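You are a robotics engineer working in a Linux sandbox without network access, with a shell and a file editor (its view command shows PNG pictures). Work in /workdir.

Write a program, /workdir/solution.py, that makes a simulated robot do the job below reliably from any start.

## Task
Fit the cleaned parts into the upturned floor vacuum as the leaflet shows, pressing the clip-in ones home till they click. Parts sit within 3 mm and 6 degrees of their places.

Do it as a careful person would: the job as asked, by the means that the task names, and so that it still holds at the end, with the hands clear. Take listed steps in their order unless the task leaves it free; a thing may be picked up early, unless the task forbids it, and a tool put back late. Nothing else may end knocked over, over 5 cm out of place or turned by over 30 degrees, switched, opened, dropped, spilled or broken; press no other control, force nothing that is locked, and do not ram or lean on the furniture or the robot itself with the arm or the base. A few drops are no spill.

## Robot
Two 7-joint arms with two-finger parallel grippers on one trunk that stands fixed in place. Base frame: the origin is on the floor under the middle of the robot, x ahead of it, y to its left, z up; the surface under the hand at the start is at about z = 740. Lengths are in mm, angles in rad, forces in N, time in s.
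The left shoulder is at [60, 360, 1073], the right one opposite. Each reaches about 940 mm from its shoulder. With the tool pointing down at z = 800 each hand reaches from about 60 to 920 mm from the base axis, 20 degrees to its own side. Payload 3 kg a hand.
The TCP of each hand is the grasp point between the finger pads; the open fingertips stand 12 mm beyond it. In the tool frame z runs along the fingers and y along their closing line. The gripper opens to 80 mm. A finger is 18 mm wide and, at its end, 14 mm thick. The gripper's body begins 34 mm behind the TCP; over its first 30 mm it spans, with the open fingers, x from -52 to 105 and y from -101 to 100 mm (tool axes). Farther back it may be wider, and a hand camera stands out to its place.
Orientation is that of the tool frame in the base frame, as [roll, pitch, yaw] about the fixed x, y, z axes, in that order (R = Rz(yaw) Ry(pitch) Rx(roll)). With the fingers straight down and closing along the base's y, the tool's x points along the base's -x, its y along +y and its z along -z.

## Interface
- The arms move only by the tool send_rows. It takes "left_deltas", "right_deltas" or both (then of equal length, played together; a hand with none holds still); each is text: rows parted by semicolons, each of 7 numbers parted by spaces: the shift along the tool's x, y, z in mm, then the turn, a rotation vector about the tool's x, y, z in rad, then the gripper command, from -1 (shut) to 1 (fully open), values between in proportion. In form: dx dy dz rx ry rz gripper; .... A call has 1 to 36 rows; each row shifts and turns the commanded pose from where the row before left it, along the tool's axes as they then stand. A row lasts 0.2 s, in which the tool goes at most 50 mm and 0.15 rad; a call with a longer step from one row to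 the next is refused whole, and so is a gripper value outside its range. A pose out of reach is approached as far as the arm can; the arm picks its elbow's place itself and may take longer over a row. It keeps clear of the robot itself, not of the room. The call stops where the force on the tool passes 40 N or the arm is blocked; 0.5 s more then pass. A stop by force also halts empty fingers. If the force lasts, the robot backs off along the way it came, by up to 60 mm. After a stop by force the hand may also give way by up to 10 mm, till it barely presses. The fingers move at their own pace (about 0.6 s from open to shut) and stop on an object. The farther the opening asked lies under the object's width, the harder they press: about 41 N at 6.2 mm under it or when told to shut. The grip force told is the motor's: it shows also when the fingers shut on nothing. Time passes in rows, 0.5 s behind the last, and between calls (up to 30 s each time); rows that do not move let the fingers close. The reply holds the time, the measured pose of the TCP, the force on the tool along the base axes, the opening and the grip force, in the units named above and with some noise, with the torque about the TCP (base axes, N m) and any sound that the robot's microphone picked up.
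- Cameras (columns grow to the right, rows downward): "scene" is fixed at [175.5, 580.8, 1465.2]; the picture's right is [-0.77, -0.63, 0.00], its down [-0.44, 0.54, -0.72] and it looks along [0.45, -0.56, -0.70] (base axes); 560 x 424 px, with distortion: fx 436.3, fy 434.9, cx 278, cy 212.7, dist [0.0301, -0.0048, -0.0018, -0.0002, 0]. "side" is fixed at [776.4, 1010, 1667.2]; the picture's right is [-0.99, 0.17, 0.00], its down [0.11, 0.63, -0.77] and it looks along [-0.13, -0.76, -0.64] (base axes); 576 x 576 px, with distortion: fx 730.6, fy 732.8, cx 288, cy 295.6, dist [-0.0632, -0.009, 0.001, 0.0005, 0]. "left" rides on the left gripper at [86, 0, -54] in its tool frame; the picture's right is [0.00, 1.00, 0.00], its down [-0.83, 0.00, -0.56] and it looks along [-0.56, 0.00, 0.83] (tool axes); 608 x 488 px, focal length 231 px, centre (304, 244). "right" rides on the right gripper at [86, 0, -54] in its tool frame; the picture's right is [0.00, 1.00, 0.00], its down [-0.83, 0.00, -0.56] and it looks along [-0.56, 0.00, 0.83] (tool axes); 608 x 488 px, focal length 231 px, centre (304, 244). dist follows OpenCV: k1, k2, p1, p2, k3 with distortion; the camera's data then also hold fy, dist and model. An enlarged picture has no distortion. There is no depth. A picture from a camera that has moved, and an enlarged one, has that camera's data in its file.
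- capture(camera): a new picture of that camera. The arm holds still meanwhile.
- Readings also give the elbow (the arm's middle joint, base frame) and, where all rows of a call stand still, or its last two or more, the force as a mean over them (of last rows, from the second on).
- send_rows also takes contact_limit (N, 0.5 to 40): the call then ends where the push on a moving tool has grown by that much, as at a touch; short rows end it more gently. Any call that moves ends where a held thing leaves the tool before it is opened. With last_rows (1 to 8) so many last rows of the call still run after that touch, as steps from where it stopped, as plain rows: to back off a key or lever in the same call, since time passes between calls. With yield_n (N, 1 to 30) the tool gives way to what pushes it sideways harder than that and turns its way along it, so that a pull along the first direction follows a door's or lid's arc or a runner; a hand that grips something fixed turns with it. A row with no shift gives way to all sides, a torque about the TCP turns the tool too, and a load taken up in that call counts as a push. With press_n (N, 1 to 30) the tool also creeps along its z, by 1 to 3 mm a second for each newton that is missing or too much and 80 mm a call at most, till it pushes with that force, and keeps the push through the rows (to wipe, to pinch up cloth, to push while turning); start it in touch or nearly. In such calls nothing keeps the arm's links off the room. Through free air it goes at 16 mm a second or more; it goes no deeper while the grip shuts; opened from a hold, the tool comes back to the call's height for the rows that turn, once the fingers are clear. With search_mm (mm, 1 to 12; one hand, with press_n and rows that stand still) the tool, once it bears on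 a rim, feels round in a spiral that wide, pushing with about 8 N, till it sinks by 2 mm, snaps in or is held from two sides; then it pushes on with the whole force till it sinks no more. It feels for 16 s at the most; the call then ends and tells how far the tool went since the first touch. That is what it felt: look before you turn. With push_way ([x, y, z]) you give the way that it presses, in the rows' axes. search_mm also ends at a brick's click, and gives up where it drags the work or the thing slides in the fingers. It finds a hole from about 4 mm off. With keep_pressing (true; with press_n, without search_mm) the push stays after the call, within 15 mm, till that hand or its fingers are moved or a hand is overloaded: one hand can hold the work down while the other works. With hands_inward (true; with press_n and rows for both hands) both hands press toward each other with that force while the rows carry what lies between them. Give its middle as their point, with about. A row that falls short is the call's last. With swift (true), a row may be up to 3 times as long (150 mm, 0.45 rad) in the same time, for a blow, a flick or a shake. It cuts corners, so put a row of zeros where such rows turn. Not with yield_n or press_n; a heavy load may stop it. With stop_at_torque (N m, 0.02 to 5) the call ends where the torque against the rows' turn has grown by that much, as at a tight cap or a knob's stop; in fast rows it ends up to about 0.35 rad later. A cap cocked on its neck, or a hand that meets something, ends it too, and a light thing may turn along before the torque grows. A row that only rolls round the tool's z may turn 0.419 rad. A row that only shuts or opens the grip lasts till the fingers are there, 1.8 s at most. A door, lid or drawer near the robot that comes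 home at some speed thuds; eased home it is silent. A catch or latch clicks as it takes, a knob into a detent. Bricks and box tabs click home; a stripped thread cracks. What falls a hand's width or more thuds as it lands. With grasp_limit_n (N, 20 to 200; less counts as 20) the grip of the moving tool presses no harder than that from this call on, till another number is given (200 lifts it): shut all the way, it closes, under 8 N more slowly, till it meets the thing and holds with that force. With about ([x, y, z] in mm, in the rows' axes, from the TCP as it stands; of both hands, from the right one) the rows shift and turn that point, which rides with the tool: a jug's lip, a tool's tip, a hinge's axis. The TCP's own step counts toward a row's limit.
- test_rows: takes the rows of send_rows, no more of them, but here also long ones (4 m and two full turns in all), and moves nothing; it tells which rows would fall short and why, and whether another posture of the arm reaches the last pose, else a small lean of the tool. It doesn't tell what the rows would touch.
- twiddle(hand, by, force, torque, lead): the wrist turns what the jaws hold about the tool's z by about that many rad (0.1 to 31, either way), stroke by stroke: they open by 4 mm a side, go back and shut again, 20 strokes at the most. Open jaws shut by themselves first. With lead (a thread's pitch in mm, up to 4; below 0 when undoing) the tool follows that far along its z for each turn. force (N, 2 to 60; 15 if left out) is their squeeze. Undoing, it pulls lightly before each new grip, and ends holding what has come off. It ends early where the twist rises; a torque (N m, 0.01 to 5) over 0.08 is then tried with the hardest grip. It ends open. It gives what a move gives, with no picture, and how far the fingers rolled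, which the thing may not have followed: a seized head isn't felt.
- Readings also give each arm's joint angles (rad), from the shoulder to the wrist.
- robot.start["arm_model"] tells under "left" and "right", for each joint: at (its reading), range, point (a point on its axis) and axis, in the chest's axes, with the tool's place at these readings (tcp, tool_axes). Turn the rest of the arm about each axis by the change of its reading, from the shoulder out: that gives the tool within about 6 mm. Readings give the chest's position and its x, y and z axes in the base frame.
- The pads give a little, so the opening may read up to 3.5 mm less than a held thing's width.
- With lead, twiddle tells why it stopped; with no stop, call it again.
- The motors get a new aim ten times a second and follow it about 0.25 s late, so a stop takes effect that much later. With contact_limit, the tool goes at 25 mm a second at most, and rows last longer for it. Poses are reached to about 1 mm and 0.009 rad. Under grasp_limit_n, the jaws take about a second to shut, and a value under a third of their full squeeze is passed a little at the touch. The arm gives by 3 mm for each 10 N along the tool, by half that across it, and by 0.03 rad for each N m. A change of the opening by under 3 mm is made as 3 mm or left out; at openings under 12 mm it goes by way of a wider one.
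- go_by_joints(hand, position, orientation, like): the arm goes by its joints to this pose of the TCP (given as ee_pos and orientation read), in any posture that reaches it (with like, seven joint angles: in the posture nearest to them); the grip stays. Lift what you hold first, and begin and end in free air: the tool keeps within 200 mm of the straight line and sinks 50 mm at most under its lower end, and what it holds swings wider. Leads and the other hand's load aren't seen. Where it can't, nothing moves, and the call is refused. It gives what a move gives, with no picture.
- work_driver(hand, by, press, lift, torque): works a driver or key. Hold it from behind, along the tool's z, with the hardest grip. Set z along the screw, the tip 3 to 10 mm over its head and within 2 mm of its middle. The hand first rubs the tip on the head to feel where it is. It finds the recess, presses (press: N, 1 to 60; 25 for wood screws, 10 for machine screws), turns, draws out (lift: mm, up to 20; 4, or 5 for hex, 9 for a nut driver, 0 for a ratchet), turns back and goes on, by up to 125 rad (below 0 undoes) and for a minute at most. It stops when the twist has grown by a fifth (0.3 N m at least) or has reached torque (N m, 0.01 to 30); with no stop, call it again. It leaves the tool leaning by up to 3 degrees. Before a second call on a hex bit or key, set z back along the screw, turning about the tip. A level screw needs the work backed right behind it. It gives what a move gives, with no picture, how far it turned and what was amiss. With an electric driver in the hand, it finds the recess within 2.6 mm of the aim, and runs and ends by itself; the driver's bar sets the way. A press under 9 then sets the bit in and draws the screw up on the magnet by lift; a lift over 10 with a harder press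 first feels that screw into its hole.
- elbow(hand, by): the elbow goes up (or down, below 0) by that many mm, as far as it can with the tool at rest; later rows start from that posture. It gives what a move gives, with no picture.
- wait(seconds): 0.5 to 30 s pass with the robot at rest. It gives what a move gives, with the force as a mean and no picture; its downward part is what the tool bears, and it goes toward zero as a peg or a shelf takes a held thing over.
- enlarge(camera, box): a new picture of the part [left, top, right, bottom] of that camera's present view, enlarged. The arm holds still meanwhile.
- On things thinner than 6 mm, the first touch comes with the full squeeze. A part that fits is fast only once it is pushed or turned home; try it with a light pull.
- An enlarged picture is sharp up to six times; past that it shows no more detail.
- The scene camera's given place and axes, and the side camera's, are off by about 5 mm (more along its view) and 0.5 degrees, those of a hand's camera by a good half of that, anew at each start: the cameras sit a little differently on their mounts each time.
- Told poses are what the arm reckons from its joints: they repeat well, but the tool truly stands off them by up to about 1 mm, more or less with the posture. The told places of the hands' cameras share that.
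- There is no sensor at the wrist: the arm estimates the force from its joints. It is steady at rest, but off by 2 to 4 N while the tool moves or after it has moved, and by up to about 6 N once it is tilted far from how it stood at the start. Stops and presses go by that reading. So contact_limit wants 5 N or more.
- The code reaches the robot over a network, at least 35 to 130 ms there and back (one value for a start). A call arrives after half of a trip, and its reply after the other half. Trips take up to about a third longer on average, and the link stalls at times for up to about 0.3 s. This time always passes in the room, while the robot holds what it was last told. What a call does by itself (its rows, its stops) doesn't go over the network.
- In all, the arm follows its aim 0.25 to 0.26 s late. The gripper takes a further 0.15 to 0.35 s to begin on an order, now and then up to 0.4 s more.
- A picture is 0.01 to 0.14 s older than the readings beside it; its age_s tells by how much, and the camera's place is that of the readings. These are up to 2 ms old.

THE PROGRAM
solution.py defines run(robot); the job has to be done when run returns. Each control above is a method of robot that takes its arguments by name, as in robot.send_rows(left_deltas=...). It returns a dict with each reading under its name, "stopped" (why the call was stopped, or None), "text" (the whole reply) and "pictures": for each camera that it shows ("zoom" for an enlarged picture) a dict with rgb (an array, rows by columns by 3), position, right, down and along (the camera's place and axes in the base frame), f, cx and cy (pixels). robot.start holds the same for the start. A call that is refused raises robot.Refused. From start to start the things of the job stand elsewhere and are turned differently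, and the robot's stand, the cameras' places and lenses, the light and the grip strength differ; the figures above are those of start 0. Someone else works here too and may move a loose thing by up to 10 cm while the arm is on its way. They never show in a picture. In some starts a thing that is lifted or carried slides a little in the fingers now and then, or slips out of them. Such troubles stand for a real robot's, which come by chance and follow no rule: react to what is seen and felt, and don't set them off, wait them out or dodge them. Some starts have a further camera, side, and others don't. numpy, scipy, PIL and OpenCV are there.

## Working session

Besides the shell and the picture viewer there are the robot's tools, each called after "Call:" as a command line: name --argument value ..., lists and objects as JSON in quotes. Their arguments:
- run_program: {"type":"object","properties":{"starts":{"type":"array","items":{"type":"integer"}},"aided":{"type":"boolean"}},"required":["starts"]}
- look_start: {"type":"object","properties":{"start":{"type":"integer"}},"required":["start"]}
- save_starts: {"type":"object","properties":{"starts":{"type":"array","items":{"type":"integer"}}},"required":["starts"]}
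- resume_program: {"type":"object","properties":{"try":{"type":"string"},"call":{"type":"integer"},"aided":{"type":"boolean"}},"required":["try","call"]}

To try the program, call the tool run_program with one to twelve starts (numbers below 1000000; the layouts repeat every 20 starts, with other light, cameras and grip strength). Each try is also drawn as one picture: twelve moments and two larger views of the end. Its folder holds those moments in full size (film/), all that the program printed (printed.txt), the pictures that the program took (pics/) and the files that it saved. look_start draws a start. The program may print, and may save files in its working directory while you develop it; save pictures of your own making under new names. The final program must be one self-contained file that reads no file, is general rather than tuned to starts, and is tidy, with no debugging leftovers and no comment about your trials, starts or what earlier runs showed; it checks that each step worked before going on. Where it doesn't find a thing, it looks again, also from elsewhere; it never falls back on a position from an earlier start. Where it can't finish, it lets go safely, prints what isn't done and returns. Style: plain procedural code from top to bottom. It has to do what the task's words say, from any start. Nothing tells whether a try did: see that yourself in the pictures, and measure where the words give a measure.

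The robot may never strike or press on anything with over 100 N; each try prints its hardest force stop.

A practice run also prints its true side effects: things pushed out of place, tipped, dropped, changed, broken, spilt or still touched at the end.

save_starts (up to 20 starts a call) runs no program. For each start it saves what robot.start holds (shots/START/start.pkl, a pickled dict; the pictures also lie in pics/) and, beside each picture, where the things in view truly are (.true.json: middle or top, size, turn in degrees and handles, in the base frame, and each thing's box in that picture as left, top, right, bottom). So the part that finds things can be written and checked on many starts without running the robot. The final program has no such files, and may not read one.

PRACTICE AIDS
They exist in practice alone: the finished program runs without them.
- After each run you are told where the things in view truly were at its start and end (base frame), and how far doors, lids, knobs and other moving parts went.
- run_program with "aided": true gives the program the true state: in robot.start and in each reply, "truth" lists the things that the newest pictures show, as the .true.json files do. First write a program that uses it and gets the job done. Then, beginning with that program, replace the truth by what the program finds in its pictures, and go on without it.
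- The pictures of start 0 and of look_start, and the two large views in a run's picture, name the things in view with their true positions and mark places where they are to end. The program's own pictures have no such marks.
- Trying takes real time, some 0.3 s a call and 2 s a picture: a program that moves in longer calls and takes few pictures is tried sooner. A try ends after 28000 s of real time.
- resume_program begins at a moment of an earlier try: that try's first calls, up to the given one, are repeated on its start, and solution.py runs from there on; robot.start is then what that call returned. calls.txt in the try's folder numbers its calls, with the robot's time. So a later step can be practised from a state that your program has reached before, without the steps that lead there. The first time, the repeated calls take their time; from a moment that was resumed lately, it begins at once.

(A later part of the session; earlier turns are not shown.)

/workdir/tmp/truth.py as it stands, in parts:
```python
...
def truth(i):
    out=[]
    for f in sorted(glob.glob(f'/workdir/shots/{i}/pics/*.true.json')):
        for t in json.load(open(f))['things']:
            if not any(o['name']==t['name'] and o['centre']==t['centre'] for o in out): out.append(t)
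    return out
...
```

```bash
cd /workdir && ls -la . src dev tmp runs
```

```text
.:
total 44
drwxr-xr-x  9 agent agent 4096 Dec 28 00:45 .
drwxr-xr-x 22 root  root  4096 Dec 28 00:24 ..
drwxr-xr-x  2 agent agent 4096 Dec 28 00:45 dev
drwxr-xr-x  2 agent agent 4096 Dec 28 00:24 pics
drwxr-xr-x 11 agent agent 4096 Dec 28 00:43 runs
drwxr-xr-x 22 agent agent 4096 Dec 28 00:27 shots
-rw-r--r--  1 agent agent 3448 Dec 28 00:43 solution.py
drwxr-xr-x  2 agent agent 4096 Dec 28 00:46 src
drwxr-xr-x  3 agent agent 4096 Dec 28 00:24 start0
drwxr-xr-x  2 agent agent 4096 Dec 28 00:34 tmp

dev:
total 60
drwxr-xr-x 2 agent agent 4096 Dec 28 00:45 .
drwxr-xr-x 9 agent agent 4096 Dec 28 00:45 ..
-rw-r--r-- 1 agent agent 2021 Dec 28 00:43 base.py
-rw-r--r-- 1 agent agent 1963 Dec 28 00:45 colstat.py
-rw-r--r-- 1 agent agent 3522 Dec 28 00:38 fit0.py
-rw-r--r-- 1 agent agent 1311 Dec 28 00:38 fit_ch.py
-rw-r--r-- 1 agent agent 5417 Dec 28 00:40 fit_parts.py
-rw-r--r-- 1 agent agent  572 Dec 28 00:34 mont.py
-rw-r--r-- 1 agent agent 1194 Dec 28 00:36 rect.py
-rw-r--r-- 1 agent agent 1223 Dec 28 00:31 s1.py
-rw-r--r-- 1 agent agent  790 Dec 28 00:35 s2.py
-rw-r--r-- 1 agent agent  982 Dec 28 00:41 s3.py
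-rw-r--r-- 1 agent agent 1427 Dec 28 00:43 s4.py
-rw-r--r-- 1 agent agent  895 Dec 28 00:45 tp.py

runs:
total 44
drwxr-xr-x 11 agent agent 4096 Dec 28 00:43 .
drwxr-xr-x  9 agent agent 4096 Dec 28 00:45 ..
drwxr-xr-x  3 agent agent 4096 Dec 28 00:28 002_start3
drwxr-xr-x  4 agent agent 4096 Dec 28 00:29 003_start0
drwxr-xr-x  4 agent agent 4096 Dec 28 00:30 004_start0
drwxr-xr-x  4 agent agent 4096 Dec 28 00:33 005_start0
drwxr-xr-x  4 agent agent 4096 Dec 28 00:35 006_start0
drwxr-xr-x  4 agent agent 4096 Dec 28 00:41 007_start0
drwxr-xr-x  4 agent agent 4096 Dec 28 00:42 008_start1
drwxr-xr-x  4 agent agent 4096 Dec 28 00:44 009_start18
drwxr-xr-x  4 agent agent 4096 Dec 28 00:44 009_start2

src:
total 24
drwxr-xr-x 2 agent agent  4096 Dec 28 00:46 .
drwxr-xr-x 9 agent agent  4096 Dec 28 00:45 ..
-rw-r--r-- 1 agent agent  3799 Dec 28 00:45 a_head.py
-rw-r--r-- 1 agent agent 11797 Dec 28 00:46 b_vision.py

tmp:
total 17196
drwxr-xr-x 2 agent agent    4096 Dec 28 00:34 .
drwxr-xr-x 9 agent agent    4096 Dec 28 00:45 ..
-rw-r--r-- 1 agent agent 1396037 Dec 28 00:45 a.png
-rw-r--r-- 1 agent agent  416208 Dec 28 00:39 b.png
-rw-r--r-- 1 agent agent 2729529 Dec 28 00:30 l0.png
-rw-r--r-- 1 agent agent 2696708 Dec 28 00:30 l1.png
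-rw-r--r-- 1 agent agent 2670077 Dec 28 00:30 l2.png
-rw-r--r-- 1 agent agent 2310617 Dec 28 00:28 m0.png
-rw-r--r-- 1 agent agent 2369753 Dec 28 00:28 m12.png
-rw-r--r-- 1 agent agent  800357 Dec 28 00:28 m18.png
-rw-r--r-- 1 agent agent 2189959 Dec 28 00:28 m6.png
-rw-r--r-- 1 agent agent     708 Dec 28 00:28 truth.py
```

```bash
cd /workdir && cat src/a_head.py src/b_vision.py
```

```text
"""Fits the loose parts into the upturned floor vacuum in the order of its leaflet.

Lengths are in mm and angles in degrees. Poses are 4 x 4 matrices. A part's own frame has its
origin under its middle and lies parallel to the chassis' frame once the part is fitted.
"""
import cv2
import numpy as np
from scipy.ndimage import gaussian_filter1d
from scipy.spatial.transform import Rotation


# ---------------------------------------------------------------- poses and shapes

def shift(x=0.0, y=0.0, z=0.0):
    pose = np.eye(4)
    pose[:3, 3] = x, y, z
    return pose


def turn(axis, degrees):
    i, j = {"x": (1, 2), "y": (2, 0), "z": (0, 1)}[axis]
    pose = np.eye(4)
    pose[i, i] = pose[j, j] = np.cos(np.radians(degrees))
    pose[j, i] = np.sin(np.radians(degrees))
    pose[i, j] = -pose[j, i]
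    return pose


def nudge(step):
    """The pose for a shift (mm) and a rotation vector (degrees)."""
    pose = shift(*step[:3])
    pose[:3, :3] = Rotation.from_rotvec(np.radians(step[3:])).as_matrix()
    return pose


def apply(pose, points):
    return np.asarray(points, float) @ pose[:3, :3].T + pose[:3, 3]


def inverse(pose):
    return np.linalg.inv(pose)


def angle_between(a, b):
    return np.degrees(np.arccos(np.clip((np.trace(a[:3, :3].T @ b[:3, :3]) - 1) / 2, -1, 1)))


def block(x, y, length, width, bottom, top, rounding=0.0):
    """The corners of a box with rounded edges."""
    octant = [[1, 0, 0], [0, 1, 0], [0, 0, 1], [.71, .71, 0], [.71, 0, .71], [0, .71, .71], [.58, .58, .58]]
    half = np.array([length, width, top - bottom]) / 2
    corner = half - rounding + rounding * np.array(octant if rounding else octant[:1])
    signs = [(a, b, c) for a in (-1, 1) for b in (-1, 1) for c in (-1, 1)]
    return np.vstack([corner * s for s in signs]) + [x, y, (bottom + top) / 2]


def lathe(*profile, sides=36):
    """The corners of a body of revolution about z, from (radius, z) pairs."""
    around = np.linspace(0, 2 * np.pi, sides, endpoint=False)
    return np.vstack([np.c_[r * np.cos(around), r * np.sin(around), np.full(sides, z)] for r, z in profile])


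def axle(radius, length, height):
    return apply(shift(z=height) @ turn("y", 90), lathe((radius, -length / 2), (radius, length / 2)))


def roller_shape(colour):
    return [("black", block(x, 0, 7, 28, 0, 28, 2)) for x in (-69.5, 69.5)] + [(colour, axle(10.5, 132, 14))]


def brush_shape():
    tuft = np.array([(r, s * w, z) for r, w in ((22, 1.6), (40, 4)) for s in (-1, 1) for z in (10.5, 12)])
    pieces = [("yellow", lathe((12, 0), (12, 13.5), (9, 16)))]
    for arm in (turn("z", a) for a in (0, 120, 240)):
        pieces += [("yellow", apply(arm, block(16.5, 0, 11, 4, 9.5, 12.5))), ("black", apply(arm, tuft))]
    return pieces


SHAPES = {
    "battery": [("blue", block(0, 0, 72, 30, 0, 20.6, 2))],
    "cover": [("black", block(0, 0, 86, 50, 0, 3, 1)), ("black", block(0, 0, 36, 12, 2, 14, 2))],
    "rubber roller": roller_shape("green"),
    "bristle roller": roller_shape("red"),
    "guard": [("orange", block(0, y, 166, 10, 0, 12, 1.5)) for y in (-36, 36)]
    + [("orange", block(x, 0, 18, 66, 4.5, 12, 1.5)) for x in (-74, 74)]
    + [("orange", block(x, 0, 2.2, 66, 9, 11.2, 0.6)) for x in (-28, 28)],
    "cup": [("teal", block(0, 0, 118, 50, 0, 44, 0.8))],
    "filter": [("white", block(0, 0, 39, 42, 0, 35, 2))],
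    "lid": [("teal", block(0, 0, 118, 50, 4, 13, 2)), ("teal", block(0, 0, 111, 43, 0, 5))],
    "wheel": [("black", block(0, 0, 30, 76, 0, 34, 2)), ("black", axle(28.6, 15, 32)),
              ("white", axle(17, 17, 32))],
    "brush": brush_shape(),
    "caster": [("white", lathe((11, 13), (12, 14), (12, 25), (11, 26))), ("steel", lathe((4, 0), (5, 1), (5, 13))),
               ("black", lathe((8.9, 26), (7.8, 30.3), (4.5, 33.7), (0.1, 34.9)))],
}


# ---------------------------------------------------------------- pictures

HUES = {"blue": (138, 20, 0.5), "teal": (179, 16, 0.25), "green": (214, 17, 0.5), "yellow": (279, 22, 0.5),
        "orange": (326, 18, 0.45), "red": (357, 15, 0.45)}
MAT_CHROMA = np.array([-0.24, 0.20])


def ramp(value, low, high):
    return np.clip((value - low) / (high - low), 0, 1)


def log_colour(rgb):
    """Chroma (log red/green, log blue/green) and log brightness."""
    log = np.log(cv2.GaussianBlur(rgb, (0, 0), 0.8) + 4)
    return log[..., [0, 2]] - log[..., 1:2], log.mean(axis=2)


def colour_maps(rgb, cast, level):
    """How surely each pixel has each colour, given the camera's colour cast and the mat's brightness."""
    chroma, light = log_colour(rgb)
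    chroma, light = chroma - cast, light - level
    strength = np.linalg.norm(chroma, axis=2)
    hue = np.degrees(np.arctan2(chroma[..., 1], chroma[..., 0]))
    maps = {name: ramp(strength, least - 0.1, least + 0.1) * ramp(abs((hue - mid + 180) % 360 - 180), span + 5, span - 5)
            for name, (mid, span, least) in HUES.items()}
    plain = ramp(strength, 0.22, 0.12)
    maps["black"] = np.maximum(plain * ramp(light, 0.05, -0.3), ramp(strength, 0.5, 0.3) * ramp(light, -1.2, -1.7))
    maps["white"] = plain * ramp(light, -0.5, 0.1)
    maps["steel"] = plain
    maps["mat"] = ramp(np.linalg.norm(chroma - MAT_CHROMA, axis=2), 0.18, 0.1)
    return {name: image.astype(np.float32) for name, image in maps.items()}


def make_view(picture, hand, tool, gap):
    """A picture with its colours sorted out; the mat in it sets the white balance and the brightness."""
    rgb = picture["rgb"].astype(np.float32)
    chroma, light = log_colour(rgb)
    cast, level = S["balance"].get(hand, (np.zeros(2), 4.45))
    mat = np.linalg.norm(chroma - cast - MAT_CHROMA, axis=2) < 0.12
    if mat.mean() > 0.08:
        if hand not in S["balance"]:
            cast = np.median(chroma[mat], axis=0) - MAT_CHROMA
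        level = np.percentile(light[mat], 60)
        S["balance"][hand] = cast, level
    told = shift(*picture["position"])
    told[:3, :3] = Rotation.from_matrix(np.c_[picture["right"], picture["down"], picture["along"]]).as_matrix()
    return {"rgb": rgb, "colours": colour_maps(rgb, cast, level), "told": told, "hand": hand, "tool": tool, "gap": gap,
            "f": picture["f"], "centre": np.array([picture["cx"], picture["cy"]]) - 0.5}


def camera_of(view):
    return view["told"] @ S["mount"][view["hand"]]


def project(view, points, camera=None):
    seen = apply(inverse(camera_of(view) if camera is None else camera), points)
    return seen[..., :2] / np.maximum(seen[..., 2:], 5) * view["f"] + view["centre"]


def unproject(view, pixel, z):
    camera = camera_of(view)
    ray = camera[:3, :3] @ np.r_[(pixel - view["centre"]) / view["f"], 1]
    return camera[:3, 3] + ray * (z - camera[2, 3]) / min(ray[2], -1e-3)


def pixels_per_mm(view, point):
    return view["f"] / max(apply(inverse(camera_of(view)), point)[2], 20)


def sample(image, pixels, outside=0):
    pixels = pixels.astype(np.float32)
    return cv2.remap(image, pixels[..., 0], pixels[..., 1], cv2.INTER_LINEAR, borderValue=outside)


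def fill(image, pixels, value):
    hull = cv2.convexHull(np.round(np.clip(pixels, -5000, 5000) * 8).astype(np.int32))
    cv2.fillConvexPoly(image, hull, value, shift=3)


def open_pixels(view, hiding=()):
    """1 where neither the hand itself nor one of the given convex pieces covers the picture."""
    mask = np.ones(view["rgb"].shape[:2], np.uint8)
    own = [block(0, 0, 46, 210, -100, -33)]
    for side in (-1, 1):
        own += [block(0, side * (view["gap"] / 2 + 7), 20, 15, -11, 11),
                np.vstack([block(0, side * (view["gap"] / 2 + 9), 21, 14, -11, -10),
                           block(0, side * (view["gap"] / 2 + 17), 24, 21, -38, -25)])]
    for piece in [apply(view["tool"], p) for p in own] + list(hiding):
        fill(mask, project(view, piece), 0)
    return cv2.erode(mask, np.ones((7, 7), np.uint8), borderValue=0)


def pieces_at(kind, pose):
    return [apply(pose, corners) for _, corners in SHAPES[kind]]


# ---------------------------------------------------------------- fitting outlines to edges

def part_outline(view, kind, pose):
    """Points on a part's silhouette (in its own frame), their outward normals in the picture and their colours."""
    shape = SHAPES[kind]
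    drawn = [project(view, corners).astype(np.float32) for corners in pieces_at(kind, pose)]
    spacing = max(3.0, 1.2 * pixels_per_mm(view, pose[:3, 3]))
    points, normals, colours = [], [], []
    for index, ((colour, corners), pixels) in enumerate(zip(shape, drawn)):
        a = cv2.convexHull(pixels, returnPoints=False)[:, 0]
        b = np.roll(a, -1)
        lengths = np.linalg.norm(pixels[b] - pixels[a], axis=1) + 1e-6
        ends = np.cumsum(lengths)
        run = np.arange(spacing / 2, ends[-1], max(spacing, ends[-1] / 400))
        i = np.searchsorted(ends, run)
        rest = ((ends[i] - run) / lengths[i])[:, None]
        way = (pixels[b[i]] - pixels[a[i]]) / lengths[i, None]
        normal = np.c_[way[:, 1], -way[:, 0]]
        normal *= np.sign(np.sum((pixels[a[i]] - pixels.mean(axis=0)) * normal, axis=1))[:, None]
        spot = corners[a[i]] * rest + corners[b[i]] * (1 - rest)
        free = np.ones(view["rgb"].shape[:2], np.uint8)
        for other in drawn[:index] + drawn[index + 1:]:
            fill(free, other, 0)
        at = project(view, apply(pose, spot))
        keep = sample(free, np.stack([at, at + 3 * normal])).min(axis=0) > 0 if len(at) else []
        points += list(spot[keep])
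        normals += list(normal[keep])
        colours += [colour] * int(np.sum(keep))
    return np.reshape(points, (-1, 3)), np.reshape(normals, (-1, 2)), np.array(colours)


def chassis_edges():
    """Points on the deck's rim and on its pockets' edges, with the way off the deck at each."""
    around = np.radians(np.arange(0, 360, 2.5))
    radial = np.c_[np.cos(around), np.sin(around), 0 * around]
    points, ways = [radial * CHASSIS_RADIUS, radial[::9] * 5.6 + [0, -113, 0]], [radial, -radial[::9]]
    for x, y, length, width, z in POCKETS:
        for side in (-1, 1):
            for across, reach, span in (([1, 0, 0], length, width), ([0, 1, 0], width, length)):
                along = np.outer(np.arange(3 - span / 2, span / 2 - 2, 4), [across[1], across[0], 0])
                points.append([x, y, z] + side * reach / 2 * np.array(across) + along)
                ways.append(np.tile(-side * np.array(across), (len(along), 1)))
    points, ways = np.vstack(points), np.vstack(ways)
    notch = (abs(points[:, 0]) < 17) & (abs(abs(points[:, 1] + 64) - 16) < 1)
    return points[~notch], ways[~notch]


def chassis_outline(view, pose):
    points, ways = chassis_edges()
    at = project(view, apply(pose, points))
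    along = project(view, apply(pose, points + 0.1 * np.cross(ways, [0, 0, 1]))) - at
    normals = np.c_[along[:, 1], -along[:, 0]] / (np.linalg.norm(along, axis=1)[:, None] + 1e-9)
    normals *= np.sign(np.sum((project(view, apply(pose, points + 0.1 * ways)) - at) * normals, axis=1))[:, None]
    return points, normals, np.full(len(points), "deck")


def find_edges(view, pixels, normals, colours, reach, band):
    """Along each normal, the offset (px) of the edge where the point's colour ends, and how clear it is."""
    steps = np.arange(-reach - band - 2, reach + band + 2.1, 0.5)
    line = pixels[:, None] + steps[:, None] * normals[:, None]
    sideways = np.c_[-normals[:, 1], normals[:, 0]][:, None]
    profile = sum(sample(view["rgb"], line + k * sideways) for k in (-1.5, 0, 1.5)) / 3
    slope = 2 * gaussian_filter1d(profile, 1.6, axis=1, order=1) / np.sqrt(profile.mean(axis=2, keepdims=True) + 20)
    if colours[0] == "deck":
        steep, fits = -slope.mean(axis=2), 1.0
    else:
        member = np.zeros(line.shape[:2], np.float32)
        for colour in set(colours):
            member[colours == colour] = sample(view["colours"][colour], line[colours == colour])
        member = gaussian_filter1d(member, band, axis=1)
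        fits = 0.15 + np.clip(np.roll(member, int(2 * band), axis=1) - np.roll(member, -int(2 * band), axis=1), 0, 1)
        steep = np.linalg.norm(slope, axis=2) / np.sqrt(3)
    peak = (steep >= np.roll(steep, 1, axis=1)) & (steep > np.roll(steep, -1, axis=1)) & (abs(steps) <= reach)
    clear = peak * np.clip(steep, 0, None) / (abs(steep) + 0.6) * fits
    rows = np.arange(len(pixels))
    best = np.clip(np.argmax(clear * np.exp(-(steps / reach) ** 2), axis=1), 1, len(steps) - 2)
    before, top, after = (steep[rows, best + k] for k in (-1, 0, 1))
    between = np.clip((before - after) / np.minimum(before - 2 * top + after, -1e-6), -1, 1) / 4
    return steps[best] + between, clear[rows, best]


def fit_outline(views, kind, place, slack, reaches, hiding=()):
    """Finds the numbers q for which a thing's outline best lies on the edges in the views.

    place(q, view) gives the thing's pose and the camera's; slack says how far each number may stray from 0.
    Returns q and the share of the visible outline that has found an edge."""
    slack = np.array(slack, float)
    q, support = np.zeros(len(slack)), 0.0
    masks = [open_pixels(view, hiding) for view in views]
    for reach in reaches:
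        marks = []
        for view, mask in zip(views, masks):
            pose, camera = place(q, view)
            points, normals, colours = chassis_outline(view, pose) if kind == "chassis" else part_outline(view, kind, pose)
            if len(points) < 12:
                continue
            pixels = project(view, apply(pose, points), camera)
            seen = sample(mask, pixels[None])[0] > 0
            if seen.sum() < 12:
                continue
            scale = pixels_per_mm(view, apply(pose, points[seen]).mean(axis=0))
            offsets, clear = find_edges(view, pixels[seen], normals[seen], colours[seen],
                                        max(2.0, reach * scale), max(1.5, 0.6 * scale))
            marks.append((view, points[seen], normals[seen], pixels[seen] + offsets[:, None] * normals[seen], scale, clear))
        if not marks:
            return q, 0.0

        def misses(numbers):
            rows = []
            for view, points, normals, edge, scale, _ in marks:
                pose, camera = place(numbers, view)
                rows.append(np.sum((project(view, apply(pose, points), camera) - edge) * normals, axis=1) / scale)
            return np.concatenate(rows)

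        clear = np.concatenate([mark[5] for mark in marks])
        grain = np.concatenate([np.full(len(mark[5]), 1 / mark[4]) for mark in marks])
        spread = np.maximum(reach / 4, 0.35 * grain)
        for _ in range(4):
            miss = misses(q)
            jacobian = np.stack([(misses(q + 0.01 * unit) - miss) / 0.01 for unit in np.eye(len(q))], axis=1)
            weight = clear / (1 + (miss / spread) ** 2) / (spread + 0.3) ** 2 / 4
            normal = jacobian.T @ (weight[:, None] * jacobian) + np.diag(slack ** -2)
            q = q - np.linalg.solve(normal, jacobian.T @ (weight * miss) + q / slack ** 2)
        support = float(np.mean((abs(misses(q)) < 0.5 + 0.6 * grain) & (clear > 0.15)))
    return q, support


def fit_pose(views, kind, pose, slack, reaches, hiding=()):
    """Refines a pose; slack is for shifts along and turns about the base's axes through the thing's middle."""
    middle = pose[:3, 3] if kind == "chassis" else np.vstack(pieces_at(kind, pose)).mean(axis=0)

    def moved(q):
        return shift(*middle) @ nudge(q) @ shift(*-middle) @ pose

    q, support = fit_outline(views, kind, lambda q, view: (moved(q), camera_of(view)), slack, reaches, hiding)
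    return moved(q), support
```

```bash
cd /workdir && cat dev/base.py dev/s4.py dev/tp.py dev/mont.py tmp/truth.py
```

```text
import numpy as np, cv2, pickle, os, time
from scipy.spatial.transform import Rotation as Rot
DOWN=np.diag([-1.,1,-1])
CAM=np.array([86.,0,-54])
def Rz(a): return Rot.from_euler('z',a,degrees=True).as_matrix()
def Ry(a): return Rot.from_euler('y',a,degrees=True).as_matrix()
def Rx(a): return Rot.from_euler('x',a,degrees=True).as_matrix()
S={}
def pose(h):
    r=S['r']
    return np.array(r[h+'_ee_pos']), Rot.from_euler('xyz', r[h+'_orientation']).as_matrix()
def goto(h, p, R, g=1, step=45, **kw):
    p0, R0 = pose(h)
    p=np.array(p,float)
    rv = Rot.from_matrix(R0.T @ R).as_rotvec()
    n = int(max(np.linalg.norm(p-p0)/step, np.linalg.norm(rv)/0.14))+1
    rows=[]
    for i in range(n):
        Ri = R0 @ Rot.from_rotvec(rv*i/n).as_matrix()
        d = Ri.T @ (p-p0)/n
        rows.append(' '.join(f'{v:.4f}' for v in [*d,*(rv/n),g]))
    S['r']=S['robot'].send_rows(**{h+'_deltas':';'.join(rows)},**kw)
    if S['r']['stopped']: print('stopped',S['r']['stopped'])
    return S['r']
def proj(c,P):
    d=np.array(P,float)-c['position']
    z=d@c['along']
    return np.stack([c['cx']+c['f']*(d@c['right'])/z, c['cy']+c['f']*(d@c['down'])/z],-1)
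AL=np.array([-0.5622,0,0.827]);DN=np.array([-0.827,0,-0.5622])
def camof(h):
    p,R=pose(h)
    return dict(position=p+R@CAM,right=R[:,1],down=R@DN,along=R@AL,f=230.9,cx=304,cy=244)
SHOTS={}
def zoom(h,P,rad,name):
    c=camof(h); u=proj(c,P); z=(np.array(P)-c['position'])@c['along']
    hh=max(rad*c['f']/z,41); w=hh*608/488
    u=np.clip(u,[w,hh],[608-w,488-hh])
    r=S['robot'].enlarge(camera=h,box=[int(u[0]-w),int(u[1]-hh),int(u[0]+w),int(u[1]+hh)])
    pic=dict(r['pictures']['zoom']); pic['tool']=pose(h); pic['hand']=h; pic['q']=S['r'][h+'_joint angles']
    SHOTS[name]=pic

    return pic
def view(h,P,dist,yaw,elev):
    # camera looks at P from dist, elev = degrees off vertical
    R=Rz(yaw)@Ry(34.2-elev)@DOWN
    goto(h,np.array(P)-R@AL*dist-R@CAM,R)
    S['r']=S['robot'].wait(seconds=0.5)
def dump(): pickle.dump(SHOTS,open('shots.pkl','wb'))
import json
def shot(h,name,box=None):
    r=S['robot'].enlarge(camera=h,box=box) if box else S['robot'].capture(camera=h)
    pic=dict(r['pictures']['zoom' if box else h]); pic['tool']=pose(h); pic['hand']=h; pic['q']=S['r'][h+'_joint angles']; SHOTS[name]=pic
def camto(h,c,yaw,pitch):
    R=Rz(yaw)@Ry(pitch)@DOWN
    goto(h,np.array(c)-R@CAM,R)
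    e=np.linalg.norm(pose(h)[0]-(np.array(c)-R@CAM))
    if e>3: print('short',h,c,yaw,pitch,e)
def run(robot):
    S['robot']=robot; S['r']=robot.start
    T=robot.start['truth']
    C=np.array([t for t in T if 'chassis' in t['name']][0]['centre']); C[2]=798
    goto('right',[330,-580,1130],DOWN)
    for h,s in (('left',1),('right',-1)):
        for k,(x,pitch) in enumerate(((400,19),(600,5))):
            camto(h,[x,20+s*260,1140],0,pitch)
            shot(h,f'{h}{k}a'); shot(h,f'{h}{k}z',[110,0,498,311])
            camto(h,[x,20+s*350,1140],0,pitch); shot(h,f'{h}{k}b')
            camto(h,[x+70,20+s*305,1140],0,pitch); shot(h,f'{h}{k}c')
        az=np.degrees(np.arctan2(C[1]-s*360,C[0]-60))
        for k,(dy,el,d) in enumerate(((0,12,330),(-55,35,330),(55,35,330),(0,48,300))):
            R=Rz(az+dy)@Ry(34.2-el-8)@DOWN
            v=Rz(az+dy)@np.array([np.sin(np.radians(el)),0,-np.cos(np.radians(el))])
            camto(h,C-v*d,az+dy,34.2-el-8); zoom(h,C,145,f'{h}cal{k}')
        goto(h,[400,s*300,1100],DOWN)
        goto(h,[330,s*580,1130],DOWN)
    dump()
import sys; sys.path.insert(0,'/workdir/tmp')
from truth import truth
exec(open('/workdir/src/a_head.py').read())
NAMES={'battery pack':'battery','battery cover':'cover','rubber roller':'rubber roller','bristle roller':'bristle roller','brush guard':'guard','dust cup':'cup','pleated filter':'filter','dust cup lid':'lid','wheel unit':'wheel','corner brush':'brush','ball caster':'caster','floor vacuum chassis':'chassis'}
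MID={'battery':(0,0,10.3),'cover':(0,0,7),'rubber roller':(0,0,14),'bristle roller':(0,0,14),'guard':(0,0,6),'cup':(0,0,22),'filter':(0,0,17.5),'lid':(0,0,6.5),'wheel':(0,0,30),'brush':(8.5,0,8),'caster':(0,0,17.5),'chassis':(0,0,33-58)}
def tposes(T):
    out=[]
    for t in T:
        if t['name'] in NAMES:
            k=NAMES[t['name']]
            out.append((k,shift(*t['centre'])@turn('z',t['yaw'])@turn('y',t['tilt'])@shift(*(-np.array(MID[k])))))
    return out
import sys,cv2,numpy as np
out,cols,sc=sys.argv[1],int(sys.argv[2]),float(sys.argv[3])
g=[]
for f in sys.argv[4:]:
    im=cv2.imread(f)
    if g and im.shape!=sh: im=cv2.resize(im,(sh[1],sh[0]))
    sh=im.shape
    im=(255*(im/255.)**0.75).astype(np.uint8)
    im=cv2.resize(im,None,fx=sc,fy=sc,interpolation=cv2.INTER_AREA if sc<1 else cv2.INTER_CUBIC)
    cv2.putText(im,f.split('/')[-1][:-4],(4,14),0,0.5,(0,255,255),1)
    g.append(im)
while len(g)%cols: g.append(np.zeros_like(g[0]))
cv2.imwrite(out,np.vstack([np.hstack(g[i:i+cols]) for i in range(0,len(g),cols)]))
import json,glob
def truth(i):
    out=[]
    for f in sorted(glob.glob(f'/workdir/shots/{i}/pics/*.true.json')):
        for t in json.load(open(f))['things']:
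            if not any(o['name']==t['name'] and o['centre']==t['centre'] for o in out): out.append(t)
    return out
if __name__=='__main__':
    import collections
    d=collections.defaultdict(list)
    for i in range(20):
        for t in truth(i):
            d[t['name']].append((i,t))
    for n in d:
        print(n, set(tuple(t['size']) for i,t in d[n]), set(k for i,t in d[n] for k in t))
        print('   ', ' '.join(f"{i}:({t['centre'][0]:.0f},{t['centre'][1]:.0f},{t['centre'][2]:.0f},y{t['yaw']:.0f},t{t['tilt']})" for i,t in d[n]))
```

View /workdir/start0/pics/000_scene.png

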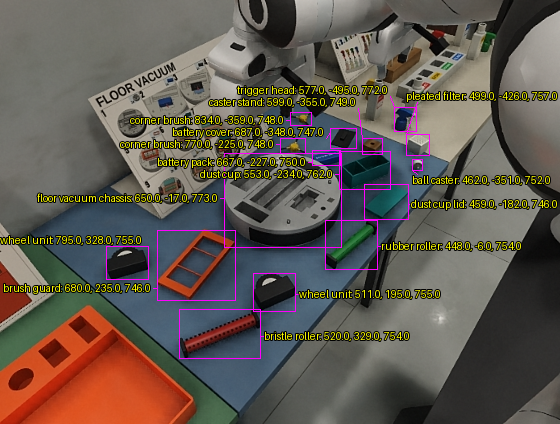

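View /workdir/start0/pics/000_side.png

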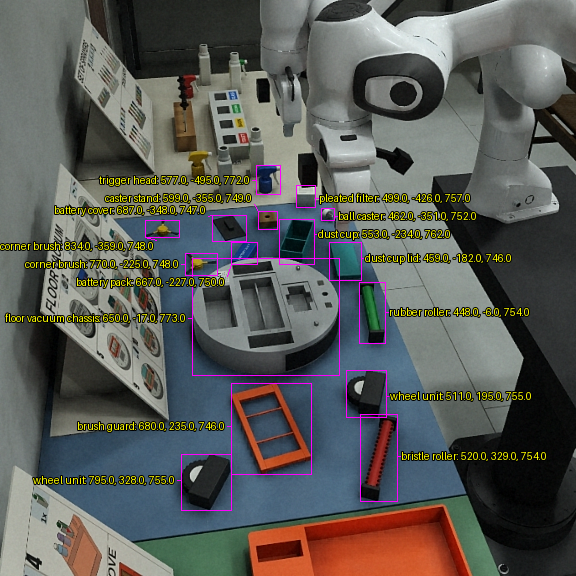

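```bash
cd /workdir && python3 -c "
import sys; sys.path.insert(0,'tmp')
from truth import truth
for t in truth(0): print(t)
"; ls runs/009_start18 runs/009_start18/pics | head -70; python3 -c "
import pickle
s=pickle.load(open('/workdir/shots/0/start.pkl','rb'))
print(s.keys()); print(s['arm_model']); print({k:(v if k!='rgb' else v.shape) for k,v in s['pictures']['scene'].items()})"
```

```text
{'name': 'floor vacuum chassis', 'centre': [650.0, -17.0, 773.0], 'size': [270.0, 270.0, 66.0], 'yaw': -88.0, 'tilt': 0, 'foot_top_z': [740.0, 806.0], 'box': [127, 119, 299, 277]}
{'name': 'bristle roller', 'centre': [520.0, 329.0, 754.0], 'size': [146.0, 28.0, 28.0], 'yaw': -116.0, 'tilt': 0, 'foot_top_z': [740.0, 768.0], 'box': [390, 89, 484, 157]}
{'name': 'rubber roller', 'centre': [448.0, -6.0, 754.0], 'size': [146.0, 28.0, 28.0], 'yaw': -97.0, 'tilt': 0, 'foot_top_z': [740.0, 768.0], 'box': [136, 40, 259, 85]}
{'name': 'battery pack', 'centre': [667.0, -227.0, 750.0], 'size': [72.0, 30.0, 21.0], 'yaw': -119.0, 'tilt': 0, 'foot_top_z': [740.0, 761.0], 'box': [87, 196, 136, 229]}
{'name': 'dust cup', 'centre': [553.0, -234.0, 762.0], 'size': [118.0, 50.0, 44.0], 'yaw': 68.0, 'tilt': 0, 'foot_top_z': [740.0, 784.0], 'box': [2, 115, 120, 183]}
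{'name': 'pleated filter', 'centre': [499.0, -426.0, 757.0], 'size': [39.0, 42.0, 35.0], 'yaw': 80.0, 'tilt': 0, 'foot_top_z': [740.0, 775.0]}
{'name': 'brush guard', 'centre': [680.0, 235.0, 746.0], 'size': [166.0, 82.0, 12.0], 'yaw': -80.0, 'tilt': 0, 'foot_top_z': [740.0, 752.0], 'box': [314, 188, 406, 243]}
{'name': 'wheel unit', 'centre': [511.0, 195.0, 755.0], 'size': [30.0, 76.0, 60.0], 'yaw': -24.0, 'tilt': 90, 'foot_top_z': [740.0, 770.0], 'box': [324, 83, 384, 141]}
{'name': 'wheel unit', 'centre': [795.0, 328.0, 755.0], 'size': [30.0, 76.0, 60.0], 'yaw': -30.0, 'tilt': 90, 'foot_top_z': [740.0, 770.0], 'box': [380, 246, 422, 280]}
{'name': 'battery cover', 'centre': [687.0, -348.0, 747.0], 'size': [86.0, 50.0, 14.0], 'yaw': -75.0, 'tilt': 0, 'foot_top_z': [740.0, 754.0], 'box': [28, 204, 86, 236]}
{'name': 'ball caster', 'centre': [462.0, -351.0, 752.0], 'size': [24.0, 24.0, 35.0], 'yaw': -58.0, 'tilt': 90, 'foot_top_z': [740.0, 764.0]}
{'name': 'corner brush', 'centre': [770.0, -225.0, 748.0], 'size': [63.0, 73.0, 16.0], 'yaw': -66.0, 'tilt': 0, 'foot_top_z': [740.0, 756.0], 'box': [124, 240, 159, 266]}
{'name': 'corner brush', 'centre': [834.0, -359.0, 748.0], 'size': [63.0, 73.0, 16.0], 'yaw': -94.0, 'tilt': 0, 'foot_top_z': [740.0, 756.0], 'box': [72, 268, 108, 292]}
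{'name': 'dust cup lid', 'centre': [459.0, -182.0, 746.0], 'size': [118.0, 50.0, 13.0], 'yaw': -94.0, 'tilt': 0, 'foot_top_z': [740.0, 753.0], 'box': [18, 47, 128, 100]}
{'name': 'caster stand', 'centre': [599.0, -355.0, 749.0], 'size': [40.0, 40.0, 18.0], 'yaw': -90.0, 'tilt': 0, 'foot_top_z': [740.0, 758.0], 'box': [0, 163, 43, 190]}
{'name': 'trigger head', 'centre': [577.0, -495.0, 772.0], 'size': [58.0, 32.0, 65.0], 'yaw': 0.0, 'tilt': 0, 'foot_top_z': [740.0, 805.0]}
runs/009_start18:
calls.txt
film
film.png
pics
printed.txt
shots.pkl
solution.py

runs/009_start18/pics:
000_left.json
000_left.png
000_right.json
000_right.png
000_scene.json
000_scene.png
000_side.json
000_side.png
003_left.json
003_left.png
004_zoom.json
004_zoom.png
007_left.json
007_left.png
009_left.json
009_left.png
011_left.json
011_left.png
012_zoom.json
012_zoom.png
014_left.json
014_left.png
016_left.json
016_left.png
019_zoom.json
019_zoom.png
021_zoom.json
021_zoom.png
024_zoom.json
024_zoom.png
026_zoom.json
026_zoom.png
031_right.json
031_right.png
032_zoom.json
032_zoom.png
035_right.json
035_right.png
037_right.json
037_right.png
039_right.json
039_right.png
040_zoom.json
040_zoom.png
043_right.json
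043_right.png
045_right.json
045_right.png
048_zoom.json
048_zoom.png
050_zoom.json
050_zoom.png
053_zoom.json
053_zoom.png
055_zoom.json
055_zoom.png
dict_keys(['stopped', 'text', 'time_s', 'left_ee_pos', 'left_orientation', 'left_ft_force', 'left_ft_torque', 'left_finger_gap', 'left_grasp_force', 'left_joint angles', 'left_elbow', 'right_ee_pos', 'right_orientation', 'right_ft_force', 'right_ft_torque', 'right_finger_gap', 'right_grasp_force', 'right_joint angles', 'right_elbow', 'chest position', 'chest axes', 'pictures', 'arm_model'])
{'left': {'at': [0.32446, 0.00506, 0.10577, 2.0183, -0.0007, 1.11858, 0.43127], 'range': [[-2.86234, 2.86234], [-1.72788, 1.72788], [-2.86234, 2.86234], [0.10472, 3.03687], [-2.86234, 2.86234], [-0.57596, 3.12414], [-3.64774, 2.07694]], 'point': [[60.0, 360.0, 0.0], [60.0, 360.0, 0.0], [61.5, 359.5, 316.0], [136.5, 325.1, 315.6], [483.1, 165.9, 221.9], [483.1, 165.9, 221.9], [563.1, 129.2, 114.9]], 'axis': [[0.0, 0.0, -1.0], [0.3189, 0.9478, 0.0], [-0.0047, 0.0016, -1.0], [0.4171, 0.9088, -0.0005], [-0.8173, 0.3754, 0.4372], [0.4174, 0.9087, 0.0001], [0.0002, -0.0002, 1.0]], 'slides': [False, False, False, False, False, False, False], 'tcp': [563.0, 129.2, 14.9], 'tool_axes': [[-1.0, -0.0006, 0.0002], [-0.0006, 1.0, 0.0002], [-0.0002, 0.0002, -1.0]]}, 'right': {'at': [0.05707, -0.04643, 0.0267, 2.2869, 0.00279, 0.90024, 0.08325], 'range': [[-2.86234, 2.86234], [-1.72788, 1.72788], [-2.86234, 2.86234], [0.10472, 3.03687], [-2.86234, 2.86234], [-0.57596, 3.12414], [-3.64774, 2.07694]], 'point': [[60.0, -360.0, 0.0], [60.0, -360.0, 0.0], [45.4, -360.8, 315.7], [127.5, -353.9, 319.5], [478.5, -324.7, 145.8], [478.5, -324.7, 145.8], [566.3, -317.4, 38.9]], 'axis': [[0.0, 0.0, 1.0], [-0.0571, 0.9984, 0.0], [-0.0463, -0.0026, 0.9989], [-0.0836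, 0.9965, -0.0012], [0.7813, 0.0648, -0.6208], [-0.0818, 0.9966, 0.001], [0.0007, 0.0011, -1.0]], 'slides': [False, False, False, False, False, False, False], 'tcp': [566.4, -317.3, -61.1], 'tool_axes': [[-1.0, 0.0014, -0.0007], [0.0014, 1.0, 0.0011], [0.0007, 0.0011, -1.0]]}}
{'position': array([ 175.5,  580.8, 1465.2]), 'right': array([-0.7748, -0.6323,  0.    ]), 'down': array([-0.4409,  0.5403, -0.7168]), 'along': array([ 0.4532, -0.5553, -0.6973]), 'f': 436.3, 'cx': 278.0, 'cy': 212.7, 'fy': 434.9, 'dist': array([ 0.0301, -0.0048, -0.0018, -0.0002,  0.    ]), 'model': 'radial', 'age_s': 0.108, 'rgb': (424, 560, 3)}
```

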